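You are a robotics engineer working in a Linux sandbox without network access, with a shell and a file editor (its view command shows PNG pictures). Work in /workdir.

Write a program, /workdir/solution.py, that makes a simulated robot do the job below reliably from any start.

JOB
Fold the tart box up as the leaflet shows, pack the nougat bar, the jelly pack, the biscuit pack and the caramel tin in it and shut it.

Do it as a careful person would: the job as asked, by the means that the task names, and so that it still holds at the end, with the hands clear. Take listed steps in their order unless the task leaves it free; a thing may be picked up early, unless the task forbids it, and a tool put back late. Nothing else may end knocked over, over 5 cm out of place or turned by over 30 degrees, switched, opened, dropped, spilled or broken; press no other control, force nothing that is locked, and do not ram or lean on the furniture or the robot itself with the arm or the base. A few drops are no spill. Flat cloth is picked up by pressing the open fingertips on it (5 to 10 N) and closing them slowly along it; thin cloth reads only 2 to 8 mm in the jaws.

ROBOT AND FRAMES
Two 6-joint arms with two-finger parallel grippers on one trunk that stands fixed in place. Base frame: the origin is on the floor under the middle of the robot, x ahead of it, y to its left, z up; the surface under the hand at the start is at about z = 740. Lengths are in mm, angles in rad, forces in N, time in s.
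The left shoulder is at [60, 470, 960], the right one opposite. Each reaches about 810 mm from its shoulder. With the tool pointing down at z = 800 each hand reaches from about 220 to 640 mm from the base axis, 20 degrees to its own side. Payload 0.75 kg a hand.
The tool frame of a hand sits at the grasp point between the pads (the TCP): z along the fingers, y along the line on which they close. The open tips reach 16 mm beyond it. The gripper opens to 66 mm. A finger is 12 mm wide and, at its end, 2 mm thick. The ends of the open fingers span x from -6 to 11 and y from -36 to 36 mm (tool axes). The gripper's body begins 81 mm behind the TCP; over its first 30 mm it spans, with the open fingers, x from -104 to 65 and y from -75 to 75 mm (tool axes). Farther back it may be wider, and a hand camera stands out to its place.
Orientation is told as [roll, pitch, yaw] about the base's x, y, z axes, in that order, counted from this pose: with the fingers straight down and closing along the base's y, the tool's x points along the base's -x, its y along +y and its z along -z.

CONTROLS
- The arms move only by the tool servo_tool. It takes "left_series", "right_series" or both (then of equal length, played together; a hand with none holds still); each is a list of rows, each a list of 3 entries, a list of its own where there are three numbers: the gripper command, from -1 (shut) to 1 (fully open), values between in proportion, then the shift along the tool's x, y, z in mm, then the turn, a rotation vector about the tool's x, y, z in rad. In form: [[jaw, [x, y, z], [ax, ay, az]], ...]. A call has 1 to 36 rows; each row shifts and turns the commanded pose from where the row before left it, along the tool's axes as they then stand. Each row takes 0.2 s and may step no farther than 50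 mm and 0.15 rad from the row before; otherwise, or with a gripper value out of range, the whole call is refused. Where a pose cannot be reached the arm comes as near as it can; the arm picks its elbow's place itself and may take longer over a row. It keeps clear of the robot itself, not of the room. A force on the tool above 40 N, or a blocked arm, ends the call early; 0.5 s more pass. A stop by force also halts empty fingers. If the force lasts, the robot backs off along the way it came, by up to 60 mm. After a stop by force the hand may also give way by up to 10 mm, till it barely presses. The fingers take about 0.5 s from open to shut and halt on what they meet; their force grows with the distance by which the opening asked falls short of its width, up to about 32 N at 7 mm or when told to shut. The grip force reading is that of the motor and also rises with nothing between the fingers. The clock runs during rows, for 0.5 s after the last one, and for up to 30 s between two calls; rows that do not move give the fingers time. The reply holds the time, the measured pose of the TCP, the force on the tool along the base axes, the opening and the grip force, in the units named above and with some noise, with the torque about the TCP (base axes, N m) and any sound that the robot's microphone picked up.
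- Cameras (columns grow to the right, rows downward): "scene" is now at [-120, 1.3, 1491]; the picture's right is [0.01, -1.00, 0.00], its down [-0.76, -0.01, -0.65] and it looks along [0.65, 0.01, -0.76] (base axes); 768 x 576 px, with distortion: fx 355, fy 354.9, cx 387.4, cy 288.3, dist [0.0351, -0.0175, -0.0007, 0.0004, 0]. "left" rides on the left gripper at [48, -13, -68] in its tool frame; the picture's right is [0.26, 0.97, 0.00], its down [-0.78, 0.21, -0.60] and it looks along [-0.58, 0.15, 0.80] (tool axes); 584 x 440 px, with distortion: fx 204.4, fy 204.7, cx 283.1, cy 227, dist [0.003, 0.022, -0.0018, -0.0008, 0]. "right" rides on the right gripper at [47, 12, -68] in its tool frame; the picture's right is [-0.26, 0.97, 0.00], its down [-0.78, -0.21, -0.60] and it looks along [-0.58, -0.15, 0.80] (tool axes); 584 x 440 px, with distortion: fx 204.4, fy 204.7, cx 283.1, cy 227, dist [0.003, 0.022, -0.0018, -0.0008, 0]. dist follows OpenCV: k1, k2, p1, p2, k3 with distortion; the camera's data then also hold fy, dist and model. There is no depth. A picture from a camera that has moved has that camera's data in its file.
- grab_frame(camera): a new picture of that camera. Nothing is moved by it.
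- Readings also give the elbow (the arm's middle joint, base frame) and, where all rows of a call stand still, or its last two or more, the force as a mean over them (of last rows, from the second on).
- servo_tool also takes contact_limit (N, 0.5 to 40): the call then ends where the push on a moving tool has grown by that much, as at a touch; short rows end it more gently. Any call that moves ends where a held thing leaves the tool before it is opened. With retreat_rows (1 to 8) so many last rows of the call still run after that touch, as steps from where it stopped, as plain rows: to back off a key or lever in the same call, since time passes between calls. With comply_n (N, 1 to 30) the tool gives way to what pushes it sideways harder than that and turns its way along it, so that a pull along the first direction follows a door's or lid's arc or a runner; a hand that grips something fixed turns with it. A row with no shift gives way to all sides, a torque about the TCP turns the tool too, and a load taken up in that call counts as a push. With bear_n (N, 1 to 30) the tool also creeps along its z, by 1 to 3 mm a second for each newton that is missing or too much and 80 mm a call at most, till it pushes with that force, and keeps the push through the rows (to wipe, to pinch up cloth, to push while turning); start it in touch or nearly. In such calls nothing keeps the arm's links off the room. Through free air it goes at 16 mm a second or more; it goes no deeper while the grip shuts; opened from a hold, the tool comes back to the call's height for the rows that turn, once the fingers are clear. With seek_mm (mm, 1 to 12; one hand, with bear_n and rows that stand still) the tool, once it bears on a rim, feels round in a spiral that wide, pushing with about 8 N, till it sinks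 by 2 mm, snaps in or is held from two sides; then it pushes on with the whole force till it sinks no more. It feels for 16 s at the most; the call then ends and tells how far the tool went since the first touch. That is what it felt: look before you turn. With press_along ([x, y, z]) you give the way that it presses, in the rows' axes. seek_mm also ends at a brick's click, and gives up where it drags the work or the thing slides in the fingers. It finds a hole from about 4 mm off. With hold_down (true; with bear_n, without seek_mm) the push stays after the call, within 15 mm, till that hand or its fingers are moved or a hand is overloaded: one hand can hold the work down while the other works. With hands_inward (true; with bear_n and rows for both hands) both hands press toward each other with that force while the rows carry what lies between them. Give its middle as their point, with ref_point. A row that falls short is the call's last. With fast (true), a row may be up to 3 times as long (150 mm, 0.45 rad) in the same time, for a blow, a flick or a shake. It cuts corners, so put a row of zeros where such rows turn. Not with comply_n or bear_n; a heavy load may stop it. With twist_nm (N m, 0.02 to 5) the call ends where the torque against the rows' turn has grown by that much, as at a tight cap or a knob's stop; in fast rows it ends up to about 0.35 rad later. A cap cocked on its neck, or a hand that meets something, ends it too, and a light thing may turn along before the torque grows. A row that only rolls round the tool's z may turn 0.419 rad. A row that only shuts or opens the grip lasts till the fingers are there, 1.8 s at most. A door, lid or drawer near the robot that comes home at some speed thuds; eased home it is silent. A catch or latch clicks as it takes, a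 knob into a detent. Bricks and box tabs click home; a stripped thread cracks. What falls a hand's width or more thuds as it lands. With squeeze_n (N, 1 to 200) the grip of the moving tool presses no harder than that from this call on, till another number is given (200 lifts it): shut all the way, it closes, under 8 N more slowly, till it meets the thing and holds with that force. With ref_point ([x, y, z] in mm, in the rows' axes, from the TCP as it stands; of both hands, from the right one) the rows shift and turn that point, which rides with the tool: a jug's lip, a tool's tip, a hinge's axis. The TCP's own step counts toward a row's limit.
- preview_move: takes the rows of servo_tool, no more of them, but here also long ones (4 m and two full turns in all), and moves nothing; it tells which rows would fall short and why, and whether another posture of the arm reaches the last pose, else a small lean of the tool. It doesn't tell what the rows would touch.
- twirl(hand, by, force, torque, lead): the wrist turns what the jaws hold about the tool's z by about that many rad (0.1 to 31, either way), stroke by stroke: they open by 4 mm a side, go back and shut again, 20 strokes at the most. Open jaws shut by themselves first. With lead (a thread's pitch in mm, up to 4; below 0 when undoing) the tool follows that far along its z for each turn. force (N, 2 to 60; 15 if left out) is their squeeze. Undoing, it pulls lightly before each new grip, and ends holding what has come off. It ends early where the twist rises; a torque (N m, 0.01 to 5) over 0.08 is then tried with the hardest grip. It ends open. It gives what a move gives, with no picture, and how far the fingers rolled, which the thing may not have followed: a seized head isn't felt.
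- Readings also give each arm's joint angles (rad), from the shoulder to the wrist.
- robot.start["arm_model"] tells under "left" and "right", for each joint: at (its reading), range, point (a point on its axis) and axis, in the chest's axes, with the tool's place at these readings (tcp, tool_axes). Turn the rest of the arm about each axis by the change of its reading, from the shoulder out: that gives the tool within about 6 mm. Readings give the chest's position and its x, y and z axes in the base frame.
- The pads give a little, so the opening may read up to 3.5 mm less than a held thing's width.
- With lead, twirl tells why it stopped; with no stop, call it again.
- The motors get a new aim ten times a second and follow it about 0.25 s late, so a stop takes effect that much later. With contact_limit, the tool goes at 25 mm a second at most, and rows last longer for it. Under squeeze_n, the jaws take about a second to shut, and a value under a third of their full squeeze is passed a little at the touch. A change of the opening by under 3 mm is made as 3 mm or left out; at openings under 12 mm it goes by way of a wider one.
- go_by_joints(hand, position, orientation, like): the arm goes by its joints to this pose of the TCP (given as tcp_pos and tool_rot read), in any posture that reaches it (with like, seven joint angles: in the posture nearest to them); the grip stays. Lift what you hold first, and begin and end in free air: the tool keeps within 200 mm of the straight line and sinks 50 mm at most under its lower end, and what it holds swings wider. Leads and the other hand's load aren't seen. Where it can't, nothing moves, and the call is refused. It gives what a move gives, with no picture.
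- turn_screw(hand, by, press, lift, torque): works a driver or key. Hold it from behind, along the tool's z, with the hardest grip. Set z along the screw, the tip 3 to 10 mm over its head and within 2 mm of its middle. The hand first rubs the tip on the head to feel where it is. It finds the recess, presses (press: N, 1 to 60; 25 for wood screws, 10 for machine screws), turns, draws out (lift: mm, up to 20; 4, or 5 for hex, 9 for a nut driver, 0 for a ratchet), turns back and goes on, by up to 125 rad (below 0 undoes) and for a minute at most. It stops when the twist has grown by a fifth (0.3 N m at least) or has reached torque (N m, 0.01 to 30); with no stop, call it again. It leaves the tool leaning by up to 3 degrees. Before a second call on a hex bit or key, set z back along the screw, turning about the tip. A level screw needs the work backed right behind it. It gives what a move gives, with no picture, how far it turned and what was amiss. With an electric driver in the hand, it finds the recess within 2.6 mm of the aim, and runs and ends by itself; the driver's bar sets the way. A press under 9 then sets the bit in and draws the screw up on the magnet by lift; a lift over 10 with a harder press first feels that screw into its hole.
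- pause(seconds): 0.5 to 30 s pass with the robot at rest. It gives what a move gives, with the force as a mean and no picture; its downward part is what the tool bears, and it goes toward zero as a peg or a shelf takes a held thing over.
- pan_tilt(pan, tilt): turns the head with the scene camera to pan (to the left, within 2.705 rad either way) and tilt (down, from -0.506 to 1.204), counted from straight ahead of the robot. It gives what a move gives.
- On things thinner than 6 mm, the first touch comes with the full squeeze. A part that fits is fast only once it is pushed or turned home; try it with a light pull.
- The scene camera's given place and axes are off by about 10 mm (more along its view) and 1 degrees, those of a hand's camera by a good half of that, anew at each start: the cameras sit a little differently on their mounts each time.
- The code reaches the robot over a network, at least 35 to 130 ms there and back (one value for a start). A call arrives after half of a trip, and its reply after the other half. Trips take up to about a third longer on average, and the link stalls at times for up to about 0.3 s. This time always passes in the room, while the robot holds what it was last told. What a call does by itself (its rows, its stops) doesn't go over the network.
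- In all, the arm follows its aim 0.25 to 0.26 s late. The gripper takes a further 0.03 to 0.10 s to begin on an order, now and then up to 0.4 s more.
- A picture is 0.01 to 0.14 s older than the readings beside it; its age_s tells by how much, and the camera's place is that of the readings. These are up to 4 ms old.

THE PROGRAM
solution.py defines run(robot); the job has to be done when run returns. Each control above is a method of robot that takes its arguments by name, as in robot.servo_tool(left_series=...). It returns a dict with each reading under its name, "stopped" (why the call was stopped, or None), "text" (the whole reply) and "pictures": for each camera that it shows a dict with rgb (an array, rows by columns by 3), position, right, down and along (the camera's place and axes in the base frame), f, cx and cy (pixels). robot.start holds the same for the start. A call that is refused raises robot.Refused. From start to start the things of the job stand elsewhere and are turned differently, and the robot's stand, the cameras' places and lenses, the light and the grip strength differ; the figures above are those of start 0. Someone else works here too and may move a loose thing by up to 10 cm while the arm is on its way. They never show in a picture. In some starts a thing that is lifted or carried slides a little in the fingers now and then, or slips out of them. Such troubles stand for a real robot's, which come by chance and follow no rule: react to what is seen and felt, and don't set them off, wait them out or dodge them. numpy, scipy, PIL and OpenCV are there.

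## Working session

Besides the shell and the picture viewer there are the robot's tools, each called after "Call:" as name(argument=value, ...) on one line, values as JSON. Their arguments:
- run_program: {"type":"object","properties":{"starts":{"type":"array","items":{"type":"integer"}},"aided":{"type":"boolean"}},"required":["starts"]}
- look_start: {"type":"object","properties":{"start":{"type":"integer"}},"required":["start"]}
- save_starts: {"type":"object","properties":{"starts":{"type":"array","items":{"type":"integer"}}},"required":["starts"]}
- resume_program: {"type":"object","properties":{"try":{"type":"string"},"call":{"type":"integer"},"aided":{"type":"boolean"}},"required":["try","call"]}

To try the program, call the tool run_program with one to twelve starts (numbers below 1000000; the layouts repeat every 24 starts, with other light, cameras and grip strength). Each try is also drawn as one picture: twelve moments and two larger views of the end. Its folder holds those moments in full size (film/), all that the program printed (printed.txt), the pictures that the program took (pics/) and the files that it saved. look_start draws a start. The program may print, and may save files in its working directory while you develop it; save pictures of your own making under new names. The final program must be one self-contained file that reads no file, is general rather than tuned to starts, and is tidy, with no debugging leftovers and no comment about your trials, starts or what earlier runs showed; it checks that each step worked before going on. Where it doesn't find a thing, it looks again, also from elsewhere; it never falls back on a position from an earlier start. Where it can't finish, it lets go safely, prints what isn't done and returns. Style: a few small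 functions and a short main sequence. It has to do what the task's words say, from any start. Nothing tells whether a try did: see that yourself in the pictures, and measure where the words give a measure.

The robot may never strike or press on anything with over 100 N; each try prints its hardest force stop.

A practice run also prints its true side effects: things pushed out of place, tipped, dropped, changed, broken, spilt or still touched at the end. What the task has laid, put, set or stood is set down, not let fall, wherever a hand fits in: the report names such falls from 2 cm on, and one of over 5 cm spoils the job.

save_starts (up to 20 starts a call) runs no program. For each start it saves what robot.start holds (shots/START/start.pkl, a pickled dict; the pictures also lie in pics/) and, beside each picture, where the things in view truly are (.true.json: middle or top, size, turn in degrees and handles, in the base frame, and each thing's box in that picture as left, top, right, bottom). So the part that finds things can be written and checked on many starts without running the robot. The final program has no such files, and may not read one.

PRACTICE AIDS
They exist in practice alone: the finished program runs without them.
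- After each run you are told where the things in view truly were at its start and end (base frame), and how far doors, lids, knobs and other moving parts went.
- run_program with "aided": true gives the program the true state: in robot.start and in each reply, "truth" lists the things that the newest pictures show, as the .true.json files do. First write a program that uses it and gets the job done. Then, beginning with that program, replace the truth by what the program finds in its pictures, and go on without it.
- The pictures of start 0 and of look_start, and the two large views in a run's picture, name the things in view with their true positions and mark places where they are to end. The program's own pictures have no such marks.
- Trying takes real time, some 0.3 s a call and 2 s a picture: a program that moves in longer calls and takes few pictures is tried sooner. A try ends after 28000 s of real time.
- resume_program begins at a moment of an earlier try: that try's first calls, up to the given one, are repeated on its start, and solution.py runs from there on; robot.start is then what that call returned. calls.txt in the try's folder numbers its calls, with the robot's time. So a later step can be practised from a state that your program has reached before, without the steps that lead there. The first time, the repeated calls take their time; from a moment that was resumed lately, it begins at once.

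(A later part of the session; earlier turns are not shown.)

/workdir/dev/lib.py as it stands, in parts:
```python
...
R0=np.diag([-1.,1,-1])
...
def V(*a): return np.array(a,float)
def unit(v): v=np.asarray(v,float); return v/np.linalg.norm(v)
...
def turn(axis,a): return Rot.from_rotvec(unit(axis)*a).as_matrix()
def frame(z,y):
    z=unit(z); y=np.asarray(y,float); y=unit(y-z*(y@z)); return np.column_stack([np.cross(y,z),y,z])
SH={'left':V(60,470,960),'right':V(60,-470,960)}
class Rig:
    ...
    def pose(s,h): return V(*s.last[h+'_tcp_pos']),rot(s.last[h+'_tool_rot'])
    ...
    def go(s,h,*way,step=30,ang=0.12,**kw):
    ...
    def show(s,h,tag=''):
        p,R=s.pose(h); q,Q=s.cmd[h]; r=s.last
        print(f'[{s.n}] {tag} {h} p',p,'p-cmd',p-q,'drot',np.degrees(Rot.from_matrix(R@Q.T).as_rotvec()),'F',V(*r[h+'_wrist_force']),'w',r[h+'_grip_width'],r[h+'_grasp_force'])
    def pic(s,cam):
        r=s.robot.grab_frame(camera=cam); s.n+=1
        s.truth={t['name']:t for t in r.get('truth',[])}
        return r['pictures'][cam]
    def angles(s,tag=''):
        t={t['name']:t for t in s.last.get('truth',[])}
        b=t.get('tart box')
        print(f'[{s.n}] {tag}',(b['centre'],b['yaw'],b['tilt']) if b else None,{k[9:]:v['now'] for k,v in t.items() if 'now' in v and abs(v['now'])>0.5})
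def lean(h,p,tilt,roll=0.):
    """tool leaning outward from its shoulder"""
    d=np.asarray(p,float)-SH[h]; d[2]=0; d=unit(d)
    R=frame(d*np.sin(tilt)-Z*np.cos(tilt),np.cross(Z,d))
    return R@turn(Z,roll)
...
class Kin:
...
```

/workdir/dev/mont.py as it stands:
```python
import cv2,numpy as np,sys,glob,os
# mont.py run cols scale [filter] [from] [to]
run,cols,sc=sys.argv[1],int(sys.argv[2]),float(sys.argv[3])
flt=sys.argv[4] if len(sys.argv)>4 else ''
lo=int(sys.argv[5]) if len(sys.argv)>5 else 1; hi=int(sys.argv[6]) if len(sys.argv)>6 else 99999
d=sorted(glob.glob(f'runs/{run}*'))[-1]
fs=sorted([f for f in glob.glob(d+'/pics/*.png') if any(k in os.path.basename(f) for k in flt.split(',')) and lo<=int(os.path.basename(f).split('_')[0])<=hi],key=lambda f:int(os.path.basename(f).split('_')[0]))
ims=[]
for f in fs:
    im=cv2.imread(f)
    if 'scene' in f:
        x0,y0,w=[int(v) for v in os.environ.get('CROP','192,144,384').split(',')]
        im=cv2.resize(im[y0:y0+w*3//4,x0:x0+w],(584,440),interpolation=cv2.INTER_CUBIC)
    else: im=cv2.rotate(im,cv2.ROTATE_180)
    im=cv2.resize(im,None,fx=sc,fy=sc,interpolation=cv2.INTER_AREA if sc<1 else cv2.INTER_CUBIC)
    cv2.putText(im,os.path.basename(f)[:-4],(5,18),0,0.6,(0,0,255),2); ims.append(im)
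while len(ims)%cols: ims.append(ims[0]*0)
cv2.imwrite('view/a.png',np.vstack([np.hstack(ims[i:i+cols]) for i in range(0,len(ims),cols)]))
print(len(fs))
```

Call:
run_program(starts=[18])

```text
start 18: the program ran to its end; ended at 112 s after 113 calls; force stops 0; side effects: none; picture: runs/006_start18/film.png
truly, at the start (base frame, mm): tart box middle [426.0, 71.0, 741.0], turned 166.0 degrees; nougat bar middle [325.0, 316.0, 749.0], turned 51.0 degrees; tart box inside top [426.0, 69.0, 743.0], turned 166.0 degrees; jelly pack middle [565.0, 393.0, 749.0], turned 167.0 degrees; biscuit pack middle [725.0, -263.0, 749.0], turned 156.0 degrees; caramel tin middle [425.0, -392.0, 749.0], turned 75.0 degrees; tart box inner wall middle [470.0, 240.0, 741.0], turned to -0.0 degrees (shut 90.0, open 0.0); tart box wall top middle [462.0, 213.0, 741.0], turned to -0.0 degrees (shut 90.0, open 0.0); tart box front wall middle [455.0, 185.0, 741.0], turned to -0.0 degrees (shut 90.0, open 0.0); tart box right front ear middle [347.0, 213.0, 741.0], turned to -0.0 degrees (shut 90.0, open 0.0); tart box left front ear middle [564.0, 157.0, 741.0], turned to -0.0 degrees (shut 90.0, open 0.0); tart box lid middle [369.0, -151.0, 741.0], turned to 0.0 degrees (shut 90.0, open 0.0); tart box right lid wing middle [270.0, -129.0, 741.0], turned to 0.0 degrees (shut 90.0, open 0.0); tart box back wall middle [397.0, -42.0, 741.0], turned to -0.0 degrees (shut 90.0, open 0.0); tart box right back ear middle [289.0, -14.0, 741.0], turned to 0.0 degrees (shut 90.0, open 0.0); tart box right side middle [317.0, 99.0, 741.0], turned to 0.0 degrees (shut 90.0, open 0.0)
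truly, at the end (base frame, mm): tart box middle [426.0, 71.0, 741.0], turned 166.0 degrees; nougat bar middle [325.0, 316.0, 749.0], turned 51.0 degrees; tart box inside top [426.0, 69.0, 743.0], turned 166.0 degrees; jelly pack middle [565.0, 393.0, 749.0], turned 167.0 degrees; biscuit pack middle [725.0, -263.0, 749.0], turned 156.0 degrees; caramel tin middle [425.0, -392.0, 749.0], turned 75.0 degrees; tart box right front ear middle [347.0, 213.0, 741.0], turned to -0.0 degrees (shut 90.0, open 0.0); tart box inner wall middle [470.0, 240.0, 741.0], turned to -0.0 degrees (shut 90.0, open 0.0); tart box wall top middle [462.0, 213.0, 741.0], turned to -0.0 degrees (shut 90.0, open 0.0); tart box front wall middle [455.0, 185.0, 741.0], turned to -0.0 degrees (shut 90.0, open 0.0); tart box right side middle [317.0, 99.0, 741.0], turned to 0.0 degrees (shut 90.0, open 0.0); tart box left front ear middle [564.0, 157.0, 741.0], turned to -0.0 degrees (shut 90.0, open 0.0); tart box left side middle [535.0, 43.0, 741.0], turned to 0.0 degrees (shut 90.0, open 0.0); tart box lid flap middle [342.0, -255.0, 741.0], turned to 0.0 degrees (shut 90.0, open 0.0); tart box right back ear middle [289.0, -14.0, 741.0], turned to 0.0 degrees (shut 90.0, open 0.0); tart box back wall middle [397.0, -42.0, 741.0], turned to -0.0 degrees (shut 90.0, open 0.0)
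truly, parts that move: tart box inner wall turns from 90 (shut) to 0 (open) degrees: -0 at the start, -0 to -0 on the way, -0 at the end; tart box wall top turns from 90 (shut) to 0 (open) degrees: -0 at the start, -0 to -0 on the way, -0 at the end; tart box front wall turns from 90 (shut) to 0 (open) degrees: -0 at the start, -0 to -0 on the way, -0 at the end; tart box right front ear turns from 90 (shut) to 0 (open) degrees: -0 at the start, -0 to -0 on the way, -0 at the end; tart box left front ear turns from 90 (shut) to 0 (open) degrees: -0 at the start, -0 to -0 on the way, -0 at the end; tart box lid turns from 90 (shut) to 0 (open) degrees: 0 at the start, 0 to 0 on the way, 0 at the end; tart box right lid wing turns from 90 (shut) to 0 (open) degrees: 0 at the start, 0 to 0 on the way, 0 at the end; tart box back wall turns from 90 (shut) to 0 (open) degrees: -0 at the start, -0 to -0 on the way, -0 at the end
4 0.03 q [0.57, 0.29, 2.01, -0.0, 0.67, 0.0] qm-qc [-0.6 -6.2 -4.3 -3.2 14.5  2.2] p-cmd [0.  0.7 3.1] fk-p [ 0.1 -0.5  0.3] F [-3.6  1.8  2. ]
j4 0.02 q [0.57, 0.29, 2.01, -0.0, 0.65, 0.0] qm-qc [-0.7 -6.2 -4.5 -3.2  8.7  2.2] p-cmd [1.1 0.1 3.4] fk-p [ 0.1 -0.4  0.3] F [0.8 0.5 2.3]
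j4 0 q [0.57, 0.29, 2.01, -0.0, 0.63, 0.0] qm-qc [-0.8 -6.  -4.3 -4.3  6.3  5.9] p-cmd [ 1.5 -0.   3.3] fk-p [-0.2 -0.1  0.4] F [ 1.5 -0.8  1.3]
j4 -0.08 q [0.57, 0.29, 2.01, -0.0, 0.55, -0.0] qm-qc [-1.  -5.8 -4.1 -1.2  7.  -3.5] p-cmd [ 1.2 -0.1  3.2] fk-p [ 0.1 -0.5  0.6] F [ 2.8 -0.6  1.4]
j4 -0.04 q [0.57, 0.29, 2.02, -0.0, 0.58, 0.0] qm-qc [-0.8 -5.5 -3.7 -2.5 -3.8  3.5] p-cmd [ 2.8 -1.1  3.5] fk-p [-0.2 -0.2  0.3] F [-1.4  0.  -0.2]
j4 -0.02 q [0.57, 0.29, 2.02, -0.0, 0.61, 0.0] qm-qc [-0.7 -6.5 -2.7 -3.7  2.1  3.5] p-cmd [ 1.6 -0.2  3.3] fk-p [-0.2 -0.1  0.1] F [-2.7  1.5  1.8]
j4 0 q [0.57, 0.29, 2.02, -0.0, 0.62, 0.0] qm-qc [-0.9 -5.8 -3.8 -3.9 -6.5  4.5] p-cmd [ 3.4 -1.2  3.6] fk-p [-0.2 -0.2  0.2] F [1.1 0.5 0.5]
j5 0.08 q [0.57, 0.29, 2.02, 0.0, 0.63, 0.07] qm-qc [-0.8 -5.9 -3.8  0.9  5.1 -5.8] p-cmd [ 1.2 -0.5  3.2] fk-p [-0.  -0.5  0.2] F [0.8 0.2 1.6]
j5 0.04 q [0.57, 0.29, 2.02, -0.0, 0.63, 0.04] qm-qc [-0.6 -6.  -2.1 -5.6  2.1  4.4] p-cmd [1.5 0.1 2.9] fk-p [ 0.1 -0.4  0.5] F [-1.2  0.8  1.5]
j5 0.03 q [0.57, 0.29, 2.02, 0.0, 0.63, 0.03] qm-qc [-1.3 -5.5 -2.3  1.5  2.6 -1.8] p-cmd [ 1.1 -0.3  2.7] fk-p [-0.5 -0.4 -0.2] F [-1.2 -0.3  0.1]
j5 0.02 q [0.57, 0.29, 2.02, 0.0, 0.63, 0.02] qm-qc [-1.7 -5.7 -1.7  2.6 -0.7  3.9] p-cmd [ 1.5 -0.5  2.8] fk-p [-0.4 -0.5 -0.2] F [ 0.5 -1.   1.7]
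j5 0 q [0.57, 0.29, 2.02, -0.01, 0.63, 0.01] qm-qc [-0.3 -5.5 -2.9 -7.5  2.4  8. ] p-cmd [1.7 0.1 2.9] fk-p [-0.2 -0.1 -0.3] F [-0.7 -1.1  1.4]
j5 -0.08 q [0.57, 0.29, 2.02, -0.0, 0.63, -0.07] qm-qc [-0.1 -4.4 -4.  -3.4  5.7  9.5] p-cmd [ 1.1 -0.2  2.6] fk-p [-0.   0.2 -0.1] F [-1.7  1.3  0.4]
j5 -0.04 q [0.57, 0.29, 2.02, -0.0, 0.63, -0.05] qm-qc [ 0.6 -5.  -2.9 -2.9  4.5 -7.7] p-cmd [ 0.8 -0.4  2.6] fk-p [-0.3  0.3 -0.2] F [0.3 0.2 1.8]
j5 -0.02 q [0.57, 0.29, 2.02, 0.0, 0.63, -0.03] qm-qc [ -0.2  -5.1  -3.3   1.7   5.3 -10.6] p-cmd [ 0.7 -0.6  2.7] fk-p [-0.4  0.1 -0.3] F [-0.6 -0.9  1.6]
j5 0 q [0.57, 0.29, 2.02, -0.0, 0.63, -0.0] qm-qc [ 0.  -4.8 -3.9 -2.8  6.7  0.6] p-cmd [ 0.9 -0.2  2.7] fk-p [-0.4  0.1 -0.3] F [-3.   1.9  1.4]
pause q [0.57, 0.29, 2.01, -0.0, 0.63, -0.0] qm-qc [-0.  -4.2 -4.9 -2.8  7.1  0.5] p-cmd [ 1.1 -0.3  2.7] fk-p [ 0.1 -0.2  0.2] F [-1.6  1.1  1. ]
```

```bash
cd /workdir; grep -E "^(arrive|j0|j1|j2|pause)" runs/006_start18/printed.txt | sed -E 's/ q \[[^]]*\]//; s/fk-p \[[^]]*\]//' | head -64; grep arrive runs/006_start18/printed.txt
```

```text
arrive qm-qc [ -1.4 -10.4  -1.8 -29.2  12.3  27.3] p-cmd [1.8 1.7 5. ]  F [-1.6  3.4  3.3]
j0 0.08 qm-qc [ -2.2  -8.6  -2.1 -22.1   8.7  17.3] p-cmd [2.2 1.3 4.5]  F [-3.3  3.8  2.7]
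j0 0.04 qm-qc [  3.1  -8.5  -1.2 -10.    2.6   3.5] p-cmd [-0.2 -1.5  4.8]  F [ 0.7 -2.4  2.8]
j0 0.03 qm-qc [  2.7  -8.4  -0.8 -14.3   2.2   6.6] p-cmd [ 0.1 -1.2  4.7]  F [-3.   2.4  1.8]
j0 0.02 qm-qc [  2.6  -8.1  -1.  -19.    3.1  10.1] p-cmd [ 0.3 -0.9  4.5]  F [-1.1 -0.2  2.2]
j0 0 qm-qc [  4.1  -9.2   1.8 -27.7   1.4  20.6] p-cmd [-0.3 -0.7  4.3]  F [-1.3  0.8  1.8]
j0 -0.08 qm-qc [  2.4  -8.4   2.5 -13.6  -0.1   5.7] p-cmd [-0.2 -0.5  3.8]  F [-2.6  1.4  2.2]
j0 -0.04 qm-qc [ -2.6  -7.7   0.4 -25.    5.3  19.9] p-cmd [2.1 2.  3.5]  F [-3.6  4.8  0.8]
j0 -0.02 qm-qc [-5.6 -7.  -0.8 -8.7  3.7  1.8] p-cmd [3.  2.  3.7]  F [-0.8  0.4  2.7]
j0 0 qm-qc [ -3.4  -7.9   0.9 -23.    3.   21.4] p-cmd [2.5 2.  3.7]  F [-3.4  4.7  1.3]
j1 0.08 qm-qc [ -1.9 -11.8   0.2 -20.1  -0.3  14.1] p-cmd [2.8 0.1 6.4]  F [-1.8  3.   2.5]
j1 0.04 qm-qc [-3.2 12.8 -0.9 -5.4  5.  -0.4] p-cmd [-0.1  3.2 -7.3]  F [-2.1  2.1 -2.2]
j1 0.03 qm-qc [-2.9 18.8 -1.6 -5.9  5.8  0.4] p-cmd [ -0.7   3.6 -10.4]  F [ 2.2 -2.7 -1.9]
j1 0.02 qm-qc [ -2.7  25.   -2.  -27.3   6.1  22.7] p-cmd [ -0.3   4.9 -13.7]  F [ 3.6 -2.7 -2.7]
j1 0 qm-qc [ -1.6  32.3  -1.5 -23.2   7.3  13.8] p-cmd [ -1.8   5.3 -18. ]  F [ 2.1 -2.8 -5.5]
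j1 -0.08 qm-qc [ -1.9  30.8  -1.7 -19.6   7.9  16.9] p-cmd [ -1.2   4.6 -17.4]  F [ 5.6 -5.3 -3.7]
j1 -0.04 qm-qc [-1.1  5.7 -1.2  1.5  5.5 -9.2] p-cmd [-0.4  1.2 -3.4]  F [ 1.2 -1.2  0.2]
j1 -0.02 qm-qc [-0.4 -6.6 -0.8 -6.8  8.4 -0.7] p-cmd [0.3 0.6 3. ]  F [-4.   3.9  1. ]
j1 0 qm-qc [  0.3 -11.9  -1.1 -13.8   4.    7.4] p-cmd [ 1.3 -0.5  6.5]  F [-1.   1.7  3.6]
j2 0.08 qm-qc [  0.4  -9.6 -11.6 -20.    4.1  12.5] p-cmd [ 4.  -3.   8.5]  F [ 0.3 -0.7  2.8]
j2 0.04 qm-qc [ -0.5  -9.    0.6 -21.6   8.4  14.9] p-cmd [0.9 1.3 3.8]  F [-4.5  6.2  1.7]
j2 0.03 qm-qc [  0.2  -8.8   5.1 -30.6   6.8  27.6] p-cmd [0.  2.4 2.4]  F [-4.2  5.8  2.7]
j2 0.02 qm-qc [ -0.2  -7.5   2.3 -25.7  10.2  20.7] p-cmd [0.2 2.2 2.2]  F [-5.   5.   1.3]
j2 0 qm-qc [ -0.   -8.1   5.6 -24.5   8.6  20.6] p-cmd [-0.5  2.7  1.6]  F [-3.8  5.8  1.1]
j2 -0.08 qm-qc [-1.1 -7.6  7.5 -3.1  2.  -7.8] p-cmd [-0.7  2.   1.3]  F [-5.6  6.5  2.7]
j2 -0.04 qm-qc [ -0.1  -7.9  -0.7 -14.2   0.6   6.8] p-cmd [ 1.4 -0.3  4.6]  F [ 1.9 -1.8  2.4]
j2 -0.02 qm-qc [ -0.5  -7.   -5.3 -13.5   1.3   5.7] p-cmd [ 2.5 -1.2  5.6]  F [ 1.  -1.2  2.7]
j2 0 qm-qc [ -0.3  -6.6  -4.9 -14.3   0.5   6.6] p-cmd [ 2.4 -1.2  5.3]  F [ 1.5 -1.1  1. ]
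pause qm-qc [ -0.   -1.8  -1.5 -11.4   8.3   4. ] p-cmd [0.1 0.9 0.6]  F [-1.9  1.7  1.2]
arrive qm-qc [  4.1  23.4 -10.1  -4.3  -0.4   0.9] p-cmd [ 0.2 -1.5 -6.9]  F [ 6.  -3.9 -4.6]
j0 0.08 qm-qc [ -1.7  21.6  -6.9 -11.2   3.3   6.7] p-cmd [ 0.5  2.1 -7.1]  F [ 6.3 -4.1 -4.4]
j0 0.04 qm-qc [ 0.6 21.7 -7.1 -0.9  4.5 -7.2] p-cmd [-0.8  0.4 -7.1]  F [ 4.  -3.  -4.6]
j0 0.03 qm-qc [  1.7  19.9  -5.6   5.2   5.8 -10.1] p-cmd [-2.  -0.2 -6.8]  F [ 3.4 -3.3 -4.9]
j0 0.02 qm-qc [ 4.9 20.4 -6.1 -6.6  5.7  4.5] p-cmd [-1.8 -0.2 -6.9]  F [ 3.4 -3.4 -3.9]
j0 0 qm-qc [ 4.4 19.7 -5.4 -1.5  2.6 -5. ] p-cmd [-1.7 -0.8 -6.7]  F [ 4.6 -3.  -2.7]
j0 -0.08 qm-qc [ 3.7 18.5 -4.3 -2.8  0.8  0.3] p-cmd [-1.4 -0.6 -6.4]  F [ 3.2 -1.9 -3.1]
j0 -0.04 qm-qc [-5.  18.2 -3.7 -3.2  5.5  1.9] p-cmd [-0.5  3.1 -6.6]  F [ 3.7 -1.5 -2.5]
j0 -0.02 qm-qc [-5.2 18.  -4.4 -2.5  1.4 -0.8] p-cmd [ 0.5  2.5 -6.2]  F [ 6.  -1.6 -2.5]
j0 0 qm-qc [-3.5 18.3 -5.2 -4.3  4.   6.3] p-cmd [ 0.1  2.2 -6.2]  F [ 3.8 -1.4 -3.4]
j1 0.08 qm-qc [  2.5 -12.   -2.7  -8.2  -0.2  11.4] p-cmd [ 2.4 -1.6  5.5]  F [-2.4  2.6  2.5]
j1 0.04 qm-qc [ 1.7 12.9 -3.6 -4.2  4.8  6.4] p-cmd [-1.2  0.5 -4.4]  F [ 1.  -1.5 -1.4]
j1 0.03 qm-qc [ 1.  18.7 -3.8  3.   5.1 -1.1] p-cmd [-2.2  0.5 -6.7]  F [ 3.  -2.8 -2.5]
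j1 0.02 qm-qc [ 1.3 24.2 -4.   2.9  3.8 -0.8] p-cmd [-2.6  0.6 -8.9]  F [ 3.7 -2.9 -4.6]
j1 0 qm-qc [ 2.1 26.2 -3.7 -8.1  4.5 10.8] p-cmd [-2.4  1.7 -9.8]  F [ 2.8 -2.1 -5.4]
j1 -0.08 qm-qc [ 0.9 23.2 -3.   1.8  4.9  2.6] p-cmd [-2.3  0.8 -8.9]  F [ 2.4 -1.9 -5.6]
j1 -0.04 qm-qc [ 2.4 -1.  -2.9 -5.2  2.8  8.7] p-cmd [ 0.4 -0.7  1. ]  F [-0.2  1.6 -1.2]
j1 -0.02 qm-qc [  1.2 -13.1  -0.4  -1.3   0.5   4.4] p-cmd [ 1.2 -1.2  5.4]  F [-3.8  1.8  1.7]
j1 0 qm-qc [  0.7 -13.1  -2.1  -0.7   4.2   2.6] p-cmd [ 1.3 -1.1  5.7]  F [-1.9  0.4  3.1]
j2 0.08 qm-qc [  1.2  -9.8 -10.1  -6.1   1.9   8.4] p-cmd [ 4.4 -2.6  6.2]  F [ 1.2 -0.4  4.6]
j2 0.04 qm-qc [ 2.2 -9.3  1.1 -4.8  4.1  8.3] p-cmd [-0.2 -0.2  3.2]  F [-5.7  3.7  1.2]
j2 0.03 qm-qc [ 0.7 -8.8  2.6 -5.4  3.2  5.4] p-cmd [-0.2  0.6  2.7]  F [-5.5  4.1  1.3]
j2 0.02 qm-qc [ 1.5 -9.1  5.3 -4.   1.8  5. ] p-cmd [-1.2  0.6  2.2]  F [-3.9  2.9  2.1]
j2 0 qm-qc [ 1.  -8.7  0.7  0.2  4.1 -0.8] p-cmd [-0.2 -0.4  3.2]  F [-4.9  2.8  1.5]
j2 -0.08 qm-qc [ 0.3 -9.4  8.4 -3.7  3.  -0.3] p-cmd [-2.1  1.7  1.5]  F [-4.9  3.4  0.1]
j2 -0.04 qm-qc [ 0.  -8.1 -4.2 -0.6  1.3 -2.1] p-cmd [ 2.  -1.2  4.4]  F [ 1.7 -0.8  2.2]
j2 -0.02 qm-qc [-0.  -7.9 -3.3 -2.   2.3 -2. ] p-cmd [ 1.7 -0.8  4.1]  F [ 2.1 -1.5  1.7]
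j2 0 qm-qc [ 1.  -8.  -7.7 -2.8  1.7  0.6] p-cmd [ 3.1 -2.1  5.2]  F [ 2.1 -1.2  1.3]
pause qm-qc [-0.  -4.2 -4.9 -2.8  7.1  0.5] p-cmd [ 1.1 -0.3  2.7]  F [-1.6  1.1  1. ]
arrive q [0.83, 0.54, 1.71, -0.02, 0.3, 0.02] qm-qc [ -1.4 -10.4  -1.8 -29.2  12.3  27.3] p-cmd [1.8 1.7 5. ] fk-p [ 0.1  0.3 -0. ] F [-1.6  3.4  3.3]
arrive q [0.58, 0.32, 2.01, -0.0, 0.63, -0.0] qm-qc [  4.1  23.4 -10.1  -4.3  -0.4   0.9] p-cmd [ 0.2 -1.5 -6.9] fk-p [-0.4  0.1 -0. ] F [ 6.  -3.9 -4.6]
```

```bash
cd /workdir; cat >> dev/lib.py <<'E'
class Box:
    def __init__(s,c,yaw): s.c=V(c[0],c[1],740); s.R=turn(Z,np.radians(yaw))
    def p(s,x,y,z): return s.c+s.R@V(x,y,z)
    def d(s,x,y,z): return s.R@V(x,y,z)
    def inv(s,p): return s.R.T@(p-s.c)
def tip(p,R,off=(0,0,16)): return (np.asarray(p,float)-R@V(*off),R)
E
cat > solution.py <<'E'
import sys; sys.path.insert(0,'/workdir/dev')
from lib import *
def run(robot):
    g=Rig(robot); B=Box((426,71),165.6)
    def st(h,tag=''):
        p,R=g.pose(h); g.show(h,tag); print('     tip in box',B.inv(p+16*R[:,2])); g.angles()
    P=B.p(-20,40,40); R=lean('right',P,0.7)
    g.go('right',(*tip(P+V(0,0,60),R),-1),tip(P,R)); st('right')
    g.go('right',tip(B.p(-20,40,-30),R),contact_limit=4); st('right','touch')
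    g.cmd['right']=g.pose('right')
    g.last=robot.servo_tool(right_series=[[-1,[0,0,0],[0,0,0]]]*10,bear_n=12,hold_down=True,press_along=(R.T@-Z).tolist()); print(g.last['text']); st('right','bear')
    R=frame(B.d(-0.5,0.3,-0.85),B.d(-1,0,0))
    g.go('left',(*tip(B.p(155,-20,100),R),-1),tip(B.p(155,-20,30),R)); st('left')
    g.go('left',tip(B.p(155,-20,-20),R),contact_limit=3); st('left','touch')
    g.pic('scene'); g.pic('left')
    g.cmd['left']=g.pose('left')
    for x,z in ((145,-8),(135,-8),(128,-5),(125,10),(120,25),(110,40),(95,50),(80,50),(65,45),(50,40)):
        g.go('left',tip(B.p(x,-20,z),R),step=4); st('left',f'{x} {z}')
        if x in(128,120,95,50): g.pic('scene')
    g.go('left',tip(B.p(80,-20,100),R),step=10); st('left','away')
    g.pic('scene'); g.pic('left')
    for i in range(3): g.last=robot.pause(seconds=5); g.angles()
E
```

```text
(no output)
```

Call:
run_program(starts=[18], aided=true)

```text
start 18: the program ran to its end; ended at 45 s after 27 calls; force stops 0; side effects: tart box is still touched; picture: runs/007_start18/film.png
truly, at the start (base frame, mm): tart box middle [426.0, 71.0, 741.0], turned 166.0 degrees; nougat bar middle [325.0, 316.0, 749.0], turned 51.0 degrees; tart box inside top [426.0, 69.0, 743.0], turned 166.0 degrees; jelly pack middle [565.0, 393.0, 749.0], turned 167.0 degrees; biscuit pack middle [725.0, -263.0, 749.0], turned 156.0 degrees; caramel tin middle [425.0, -392.0, 749.0], turned 75.0 degrees; tart box inner wall middle [470.0, 240.0, 741.0], turned to -0.0 degrees (shut 90.0, open 0.0); tart box wall top middle [462.0, 213.0, 741.0], turned to -0.0 degrees (shut 90.0, open 0.0); tart box front wall middle [455.0, 185.0, 741.0], turned to -0.0 degrees (shut 90.0, open 0.0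); tart box right front ear middle [347.0, 213.0, 741.0], turned to -0.0 degrees (shut 90.0, open 0.0); tart box left front ear middle [564.0, 157.0, 741.0], turned to -0.0 degrees (shut 90.0, open 0.0); tart box lid middle [369.0, -151.0, 741.0], turned to 0.0 degrees (shut 90.0, open 0.0); tart box right lid wing middle [270.0, -129.0, 741.0], turned to 0.0 degrees (shut 90.0, open 0.0); tart box back wall middle [397.0, -42.0, 741.0], turned to -0.0 degrees (shut 90.0, open 0.0); tart box right back ear middle [289.0, -14.0, 741.0], turned to 0.0 degrees (shut 90.0, open 0.0); tart box right side middle [317.0, 99.0, 741.0], turned to 0.0 degrees (shut 90.0, open 0.0)
truly, at the end (base frame, mm): tart box middle [432.0, 80.0, 741.0], turned 166.0 degrees; nougat bar middle [325.0, 316.0, 749.0], turned 51.0 degrees; tart box inside top [432.0, 78.0, 743.0], turned 166.0 degrees; jelly pack middle [565.0, 393.0, 749.0], turned 167.0 degrees; biscuit pack middle [725.0, -263.0, 749.0], turned 156.0 degrees; caramel tin middle [425.0, -392.0, 749.0], turned 75.0 degrees; tart box back wall middle [403.0, -34.0, 741.0], turned to 0.0 degrees (shut 90.0, open 0.0); tart box left side middle [541.0, 52.0, 742.0], turned to 0.0 degrees (shut 90.0, open 0.0); tart box right side middle [323.0, 107.0, 742.0], turned to 0.0 degrees (shut 90.0, open 0.0); tart box left back ear middle [512.0, -61.0, 742.0], turned to 0.0 degrees (shut 90.0, open 0.0); tart box right back ear middle [295.0, -6.0, 742.0], turned to 0.0 degrees (shut 90.0, open 0.0); tart box front wall middle [461.0, 193.0, 742.0], turned to -0.0 degrees (shut 90.0, open 0.0); tart box right front ear middle [353.0, 221.0, 742.0], turned to 0.0 degrees (shut 90.0, open 0.0); tart box lid middle [375.0, -142.0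, 741.0], turned to -0.0 degrees (shut 90.0, open 0.0); tart box wall top middle [468.0, 221.0, 742.0], turned to -0.0 degrees (shut 90.0, open 0.0); tart box left front ear middle [570.0, 166.0, 742.0], turned to 0.0 degrees (shut 90.0, open 0.0)
truly, parts that move: tart box inner wall turns from 90 (shut) to 0 (open) degrees: -0 at the start, -0 to -0 on the way, -0 at the end; tart box wall top turns from 90 (shut) to 0 (open) degrees: -0 at the start, -0 to -0 on the way, -0 at the end; tart box front wall turns from 90 (shut) to 0 (open) degrees: -0 at the start, -0 to -0 on the way, -0 at the end; tart box right front ear turns from 90 (shut) to 0 (open) degrees: -0 at the start, -0 to -0 on the way, 0 at the end; tart box left front ear turns from 90 (shut) to 0 (open) degrees: -0 at the start, -0 to -0 on the way, 0 at the end; tart box lid turns from 90 (shut) to 0 (open) degrees: 0 at the start, 0 to 0 on the way, -0 at the end; tart box right lid wing turns from 90 (shut) to 0 (open) degrees: 0 at the start, 0 to 0 on the way, 0 at the end; tart box back wall turns from 90 (shut) to 0 (open) degrees: -0 at the start, -0 to -0 on the way, 0 at the end
[ 0.5 -0.7  3.3] w 0.0 25.9
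     tip in box [151.2 -19.1  49.7]
[4]  ([430.0, 77.0, 741.0], 166.0, 0) {}
  !! 7 None ["left hand out of reach, approached as far as the arm can: row 1 (row 1: the arm would meet the robot's body; short by 4.0 mm and 0.0 rad)"]
[7] 145 -8 left p [277.6 134.1 801.5] p-cmd [-6.6  1.2 56.3] drot [-0.3 -0.7 -0.4] F [-0.9  0.8  2.4] w 0.0 25.4
     tip in box [151.5 -19.5  48.4]
[7]  ([430.0, 78.0, 741.0], 166.0, 0) {}
[8] 135 -8 left p [285.3 134.6 798.9] p-cmd [-8.6  4.2 53.7] drot [-0.  -0.6 -0. ] F [-3.4  4.5  3.9] w 0.0 25.9
     tip in box [144.2 -22.   45.8]
[8]  ([430.0, 78.0, 741.0], 166.0, 0) {}
[9] 128 -5 left p [292.3 133.3 801. ] p-cmd [-8.3  4.7 52.8] drot [ 0.2 -0.7 -0.3] F [-3.7  5.1  1.3] w 0.0 26.8
     tip in box [137.1 -22.5  47.9]
[9]  ([431.0, 78.0, 741.0], 166.0, 0) {}
[11] 125 10 left p [292.4 136.2 802.4] p-cmd [-11.1   8.3  39.2] drot [ 1.8  0.2 -0.3] F [-0.1 -1.4 -4.2] w 0.0 25.8
     tip in box [138.  -25.6  49. ]
[11]  ([431.0, 78.0, 741.0], 166.0, 0) {}
[12] 120 25 left p [296.3 134.8 817.2] p-cmd [-12.1   8.1  39. ] drot [ 1.8  0.2 -0.3] F [-0.1 -1.8 -2.9] w 0.0 25.8
     tip in box [133.9 -25.2  63.8]
[12]  ([431.0, 78.0, 741.0], 166.0, 0) {}
[14] 110 40 left p [305.  131.  832.3] p-cmd [-13.1   6.8  39.1] drot [ 1.6  0.4 -0.4] F [ 0.6 -0.3 -4. ] w 0.0 25.7
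     tip in box [124.6 -23.7  78.9]
[14]  ([431.0, 78.0, 741.0], 166.0, 0) {}
[15] 95 50 left p [320.3 126.5 843.1] p-cmd [-12.3   6.1  39.9] drot [ 1.5  0.4 -0.4] F [ 0.1  1.  -4.4] w 0.0 25.8
     tip in box [108.6 -23.1  89.7]
[15]  ([431.0, 79.0, 741.0], 166.0, 0) {}
[17] 80 50 left p [336.5 121.4 854.1] p-cmd [-10.6   4.7  50.9] drot [ 0.4 -0.5 -0.3] F [-4.7  4.6  0.9] w 0.0 26.0
     tip in box [ 91.4 -22.  100.9]
[17]  ([431.0, 79.0, 741.0], 166.0, 0) {}
[18] 65 45 left p [351.8 117.6 851.8] p-cmd [-9.9  4.6 53.6] drot [ 0.3 -0.6 -0.2] F [-4.9  4.3  2. ] w 0.0 25.8
     tip in box [ 75.6 -22.1  98.6]
[18]  ([431.0, 79.0, 741.0], 166.0, 0) {}
[19] 50 40 left p [364.7 114.9 846.3] p-cmd [-11.5   5.7  53.1] drot [ 0.3 -0.4 -0.2] F [-5.8  4.5  2.6] w 0.0 25.5
     tip in box [ 62.5 -22.7  93.1]
[19]  ([431.0, 79.0, 741.0], 166.0, 0) {}
[21] away left p [339.7 119.3 895.8] p-cmd [-7.4  2.6 42.6] drot [1.1 0.1 0.1] F [ 4.8 -5.4 -3.3] w 0.0 26.1
     tip in box [ 87.9 -20.9 142.5]
[21]  ([431.0, 79.0, 741.0], 166.0, 0) {}
[23]  ([432.0, 79.0, 741.0], 166.0, 0) {}
[23]  ([432.0, 80.0, 741.0], 166.0, 0) {}
[23]  ([432.0, 80.0, 741.0], 166.0, 0) {}
```

```bash
cd /workdir; head -50 runs/007_start18/printed.txt | grep -vE "^(left_|chest|head|right_(joint|elbow|ft|grip|grasp))" | cut -c1-330; CROP=230,200,300 python3 dev/mont.py 007 3 0.7 left,scene 1 12
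```

```text
[1]  right p [429.3  22.3 803.9] p-cmd [ 0.1  3.2 11.7] drot [ 0.4 -0.4  0.3] F [1.6 2.1 2.6] w 0.0 25.4
     tip in box [-19.3  36.7  51.8]
[1]  ([426.0, 71.0, 741.0], 166.0, 0) {}
  !! 2 stopped in row 2 (right hand): the force on the tool changed by as much as was asked; the commanded pose now lies on the row's line, as far along as the tool got ["stopped in row 2 (right hand): the force on the tool changed by as much as was asked; the commanded pose now lies on the row's line, as far along as the tool g
[2] touch right p [426.8  18.2 762.3] p-cmd [-2.4 -0.9 40.1] drot [-0.6  0.2  0.2] F [ 2.1  2.1 -2.3] w 0.0 26.1
     tip in box [-17.8  41.6   9.9]
[2]  ([426.0, 71.0, 741.0], 166.0, 0) {}
time_s: 7.7
right_tcp_pos: [431.2, 24.0, 759.9]
right_tool_rot: [0.002, -0.729, 0.925]
right_wrist_force: [-8.2, -9.0, 14.7]
right_mean force: [-4.21, -5.5, 8.29]
right_still pressing with: 12
right joints allow a turn about the tool's z of: [3.142, -3.142]
[2] bear right p [431.2  24.  759.9] p-cmd [ 4.4  5.8 -2.4] drot [ 2.  -1.2 -0.1] F [-8.2 -9.  14.7] w 0.0 25.4
     tip in box [-20.8  34.4   8. ]
[2]  ([429.0, 76.0, 741.0], 166.0, 0) {}
  !! 3 None ["left hand out of reach, approached as far as the arm can: row 19 (row 19: the arm would meet the robot's body; short by 12.0 mm and 0.0 rad)"]
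[3]  left p [277.9 133.5 803. ] p-cmd [ 3.4 -1.9 19.8] drot [-0.6 -0.6 -0. ] F [ 0.1 -0.6  2.6] w 0.0 26.1
     tip in box [151.1 -19.   49.9]
[3]  ([430.0, 77.0, 741.0], 166.0, 0) {}
  !! 4 None ["left hand out of reach, approached as far as the arm can: row 1 (row 1: the arm would meet the robot's body; short by 24.0 mm and 0.0 rad)"]
[4] touch left p [277.8 133.7 802.8] p-cmd [ 3.3 -1.7 69.6] drot [-0.5 -0.7 -0.3] F [ 0.5 -0.7  3.3] w 0.0 25.9
     tip in box [151.2 -19.1  49.7]
[4]  ([430.0, 77.0, 741.0], 166.0, 0) {}
  !! 7 None ["left hand out of reach, approached as far as the arm can: row 1 (row 1: the arm would meet the robot's body; short by 4.0 mm and 0.0 rad)"]
[7] 145 -8 left p [277.6 134.1 801.5] p-cmd [-6.6  1.2 56.3] drot [-0.3 -0.7 -0.4] F [-0.9  0.8  2.4] w 0.0 25.4
     tip in box [151.5 -19.5  48.4]
[7]  ([430.0, 78.0, 741.0], 166.0, 0) {}
[8] 135 -8 left p [285.3 134.6 798.9] p-cmd [-8.6  4.2 53.7] drot [-0.  -0.6 -0. ] F [-3.4  4.5  3.9] w 0.0 25.9
     tip in box [144.2 -22.   45.8]
[8]  ([430.0, 78.0, 741.0], 166.0, 0) {}
[9] 128 -5 left p [292.3 133.3 801. ] p-cmd [-8.3  4.7 52.8] drot [ 0.2 -0.7 -0.3] F [-3.7  5.1  1.3] w 0.0 26.8
2
```

View /workdir/view/a.png

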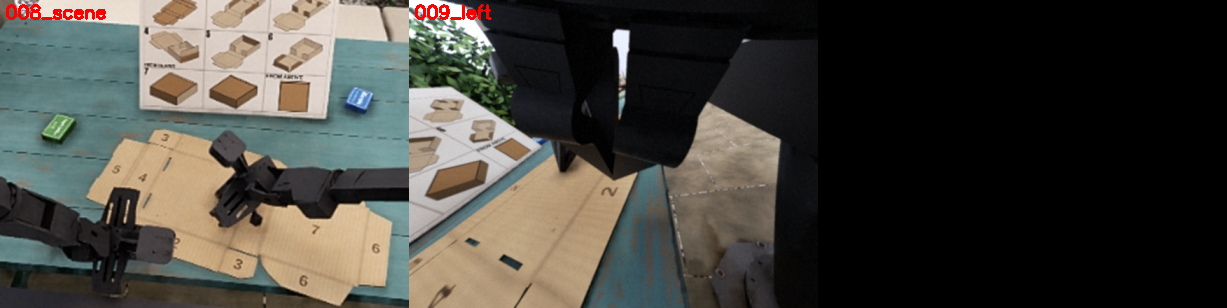

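```bash
cd /workdir; cat > solution.py <<'E'
import sys; sys.path.insert(0,'/workdir/dev')
from lib import *
def run(robot):
    g=Rig(robot); log=[]; K={h:Kin(robot.start,h) for h in SH}
    def rec(h,tag):
        r={k:v for k,v in g.last.items() if k not in('pictures','truth','text')}
        log.append(dict(h=h,tag=tag,cmd=g.cmd[h],r=r))
    # gripper shape seen by the other hand's camera
    Rc=np.array([[-0.26,0.97,0],[-0.78,-0.21,-0.6],[-0.58,-0.15,0.8]])
    P=V(420,-10,900)
    g.go('right',(V(380,-150,900),frame(V(0,0.55,-0.83),V(-1,0,0))))
    for roll,jaw in ((0,1),(0,-1),(1.57,-1),(1.57,1)):
        R=turn(Z,roll-1.57)@R0
        g.go('left',(V(400,60,880),R,jaw),(V(400,60,880),R,jaw)); rec('left','shape'); rec('right','shape'); g.pic('right')
    g.go('right',(V(300,-400,1000),R0))
    # pressing on the table
    for P,tilt in ((V(430,420,740),0.2),(V(560,280,740),0.6)):
        R=lean('left',P,tilt); a=unit((P-SH['left'])*V(1,1,0)); b=np.cross(Z,a)
        g.go('left',(*tip(P+Z*80,R),-1),tip(P+Z*20,R))
        for d in (0*Z,-10*Z,-20*Z,-30*Z,-45*Z,-60*Z,-60*Z+10*a,-60*Z-10*a,-60*Z+10*b,-60*Z-10*b,-60*Z,-40*Z,-20*Z,0*Z,20*Z,40*Z):
            g.go('left',tip(P+d,R),tip(P+d,R),tip(P+d,R),tip(P+d,R),step=8); rec('left','press'); g.show('left',str(d))
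        g.go('left',tip(P+Z*100,R))
    # clearance to the body
    for name,R in (('down y',R0),('down x',turn(Z,-1.57)@R0),('down -x',turn(Z,1.57)@R0),('lean y45 closing x',frame(V(0,-1,-1),V(-1,0,0))),('lean x20',frame(V(.36,0,-1),V(0,1,0))),('lean x45',frame(V(1,0,-1),V(0,1,0))),('lean x45 closing vert',frame(V(1,0,-1),V(1,0,1)))):
        for y in (200,50):
            rows,_,_=g.rows('left',[tip(V(480,y,860),R),tip(V(480,y,740),R)],step=500,ang=5)
            keep=g.cmd['left']; g.cmd['left']=tip(V(480,y,740),R)
            more,_,_=g.rows('left',[tip(V(160,y,740),R)],step=10); g.cmd['left']=keep
            t=robot.preview_move(left_series=rows+more)['text']
            print(name,y,len(rows),t[:260])
    pickle.dump(log,open('log.pkl','wb'))
    r=robot.go_by_joints(hand='left',position=[400,300,900],orientation=[0,-0.3,-0.5]); print(r['time_s'],r['left_tcp_pos'],r['left_tool_rot'])
    r=robot.go_by_joints(hand='left',position=[400,300,900],orientation=[0,-0.3,-0.5]); print(r['time_s'],r['left_tcp_pos'],r['left_tool_rot'])
E
```

```text
(no output)
```

Call:
run_program(starts=[18])

```text
start 18: the program ran to its end; ended at 78 s after 62 calls; force stops 3, the hardest at 52 N; side effects: none; picture: runs/008_start18/film.png
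truly, at the start (base frame, mm): tart box middle [426.0, 71.0, 741.0], turned 166.0 degrees; nougat bar middle [325.0, 316.0, 749.0], turned 51.0 degrees; tart box inside top [426.0, 69.0, 743.0], turned 166.0 degrees; jelly pack middle [565.0, 393.0, 749.0], turned 167.0 degrees; biscuit pack middle [725.0, -263.0, 749.0], turned 156.0 degrees; caramel tin middle [425.0, -392.0, 749.0], turned 75.0 degrees; tart box inner wall middle [470.0, 240.0, 741.0], turned to -0.0 degrees (shut 90.0, open 0.0); tart box wall top middle [462.0, 213.0, 741.0], turned to -0.0 degrees (shut 90.0, open 0.0); tart box front wall middle [455.0, 185.0, 741.0], turned to -0.0 degrees (shut 90.0, open 0.0); tart box right front ear middle [347.0, 213.0, 741.0], turned to -0.0 degrees (shut 90.0, open 0.0); tart box left front ear middle [564.0, 157.0, 741.0], turned to -0.0 degrees (shut 90.0, open 0.0); tart box lid middle [369.0, -151.0, 741.0], turned to 0.0 degrees (shut 90.0, open 0.0); tart box right lid wing middle [270.0, -129.0, 741.0], turned to 0.0 degrees (shut 90.0, open 0.0); tart box back wall middle [397.0, -42.0, 741.0], turned to -0.0 degrees (shut 90.0, open 0.0); tart box right back ear middle [289.0, -14.0, 741.0], turned to 0.0 degrees (shut 90.0, open 0.0); tart box right side middle [317.0, 99.0, 741.0], turned to 0.0 degrees (shut 90.0, open 0.0)
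truly, at the end (base frame, mm): tart box middle [426.0, 71.0, 741.0], turned 166.0 degrees; nougat bar middle [325.0, 316.0, 749.0], turned 51.0 degrees; tart box inside top [426.0, 69.0, 743.0], turned 166.0 degrees; jelly pack middle [565.0, 393.0, 749.0], turned 167.0 degrees; biscuit pack middle [725.0, -263.0, 749.0], turned 156.0 degrees; caramel tin middle [425.0, -392.0, 749.0], turned 75.0 degrees; tart box inner wall middle [470.0, 240.0, 741.0], turned to -0.0 degrees (shut 90.0, open 0.0); tart box right front ear middle [347.0, 213.0, 741.0], turned to -0.0 degrees (shut 90.0, open 0.0); tart box wall top middle [462.0, 213.0, 741.0], turned to -0.0 degrees (shut 90.0, open 0.0); tart box front wall middle [455.0, 185.0, 741.0], turned to -0.0 degrees (shut 90.0, open 0.0); tart box right side middle [317.0, 99.0, 741.0], turned to 0.0 degrees (shut 90.0, open 0.0); tart box left front ear middle [564.0, 157.0, 741.0], turned to -0.0 degrees (shut 90.0, open 0.0); tart box lid flap middle [342.0, -255.0, 741.0], turned to 0.0 degrees (shut 90.0, open 0.0); tart box left side middle [535.0, 43.0, 741.0], turned to 0.0 degrees (shut 90.0, open 0.0); tart box lid middle [369.0, -151.0, 741.0], turned to 0.0 degrees (shut 90.0, open 0.0); tart box right back ear middle [289.0, -14.0, 741.0], turned to 0.0 degrees (shut 90.0, open 0.0)
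truly, parts that move: tart box inner wall turns from 90 (shut) to 0 (open) degrees: -0 at the start, -0 to -0 on the way, -0 at the end; tart box wall top turns from 90 (shut) to 0 (open) degrees: -0 at the start, -0 to -0 on the way, -0 at the end; tart box front wall turns from 90 (shut) to 0 (open) degrees: -0 at the start, -0 to -0 on the way, -0 at the end; tart box right front ear turns from 90 (shut) to 0 (open) degrees: -0 at the start, -0 to -0 on the way, -0 at the end; tart box left front ear turns from 90 (shut) to 0 (open) degrees: -0 at the start, -0 to -0 on the way, -0 at the end; tart box lid turns from 90 (shut) to 0 (open) degrees: 0 at the start, 0 to 0 on the way, 0 at the end; tart box right lid wing turns from 90 (shut) to 0 (open) degrees: 0 at the start, 0 to 0 on the way, 0 at the end; tart box back wall turns from 90 (shut) to 0 (open) degrees: -0 at the start, -0 to -0 on the way, -0 at the end
00 2 left hand would fall short: row 32, 33, 34 (row 32: the arm would meet the robot's body; short by 7.0 mm and 0.0 rad; no clear posture reaches the last pose from here)
down x 50 2 left hand would fall short: row 1, 2, 32, 33, 34 (row 1: the arm is stretched; short by 17.0 mm and 0.087 rad; no clear posture reaches the last pose from here)
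down -x 200 2 left hand would fall short: row 32, 33, 34 (row 32: the arm would meet the robot's body; short by 7.0 mm and 0.0 rad; no clear posture reaches the last pose from here)
down -x 50 2 left hand would fall short: row 1, 2, 32, 33, 34 (row 1: the arm is stretched; short by 24.0 mm and 0.192 rad; no clear posture reaches the last pose from here)
lean y45 closing x 200 2 left hand would fall short: row 31, 32, 33, 34 (row 31: the arm would meet the robot's body; short by 5.0 mm and 0.0 rad; no clear posture reaches the last pose from here)
lean y45 closing x 50 2 left hand would fall short: row 31, 32, 33, 34 (row 31: the arm would meet the robot's body; short by 5.0 mm and 0.0 rad; no clear posture reaches the last pose from here)
lean x20 200 2 left hand would fall short: row 31, 32, 33, 34 (row 31: the arm would meet the robot's body; short by 11.0 mm and 0.0 rad; no clear posture reaches the last pose from here)
lean x20 50 2 left hand would fall short: row 31, 32, 33, 34 (row 31: the arm would meet the robot's body; short by 11.0 mm and 0.0 rad; no clear posture reaches the last pose from here)
lean x45 200 2 left hand would fall short: row 22, 23, 24, 25, 26, 27, 28, 29, 30, 31, 32, 33, 34 (row 22: the arm would meet the robot's body; short by 4.0 mm and 0.0 rad; no clear posture reaches the last pose from here)
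lean x45 50 2 left hand would fall short: row 22, 23, 24, 25, 26, 27, 28, 29, 30, 31, 32, 33, 34 (row 22: the arm would meet the robot's body; short by 4.0 mm and 0.0 rad; no clear posture reaches the last pose from here)
lean x45 closing vert 200 2 left hand would fall short: row 21, 22, 23, 24, 25, 26, 27, 28, 29, 30, 31, 32, 33, 34 (row 21: the arm would meet the robot's body; short by 11.0 mm and 0.0 rad; no clear posture reaches the last pose from here)
lean x45 closing vert 50 2 left hand would fall short: row 21, 22, 23, 24, 25, 26, 27, 28, 29, 30, 31, 32, 33, 34 (row 21: the arm would meet the robot's body; short by 11.0 mm and 0.0 rad; no clear posture reaches the last pose from here)
77.2 [401.4, 301.9, 887.7] [-0.003, -0.272, -0.496]
78.0 [399.2, 301.9, 887.3] [-0.002, -0.271, -0.498]
```

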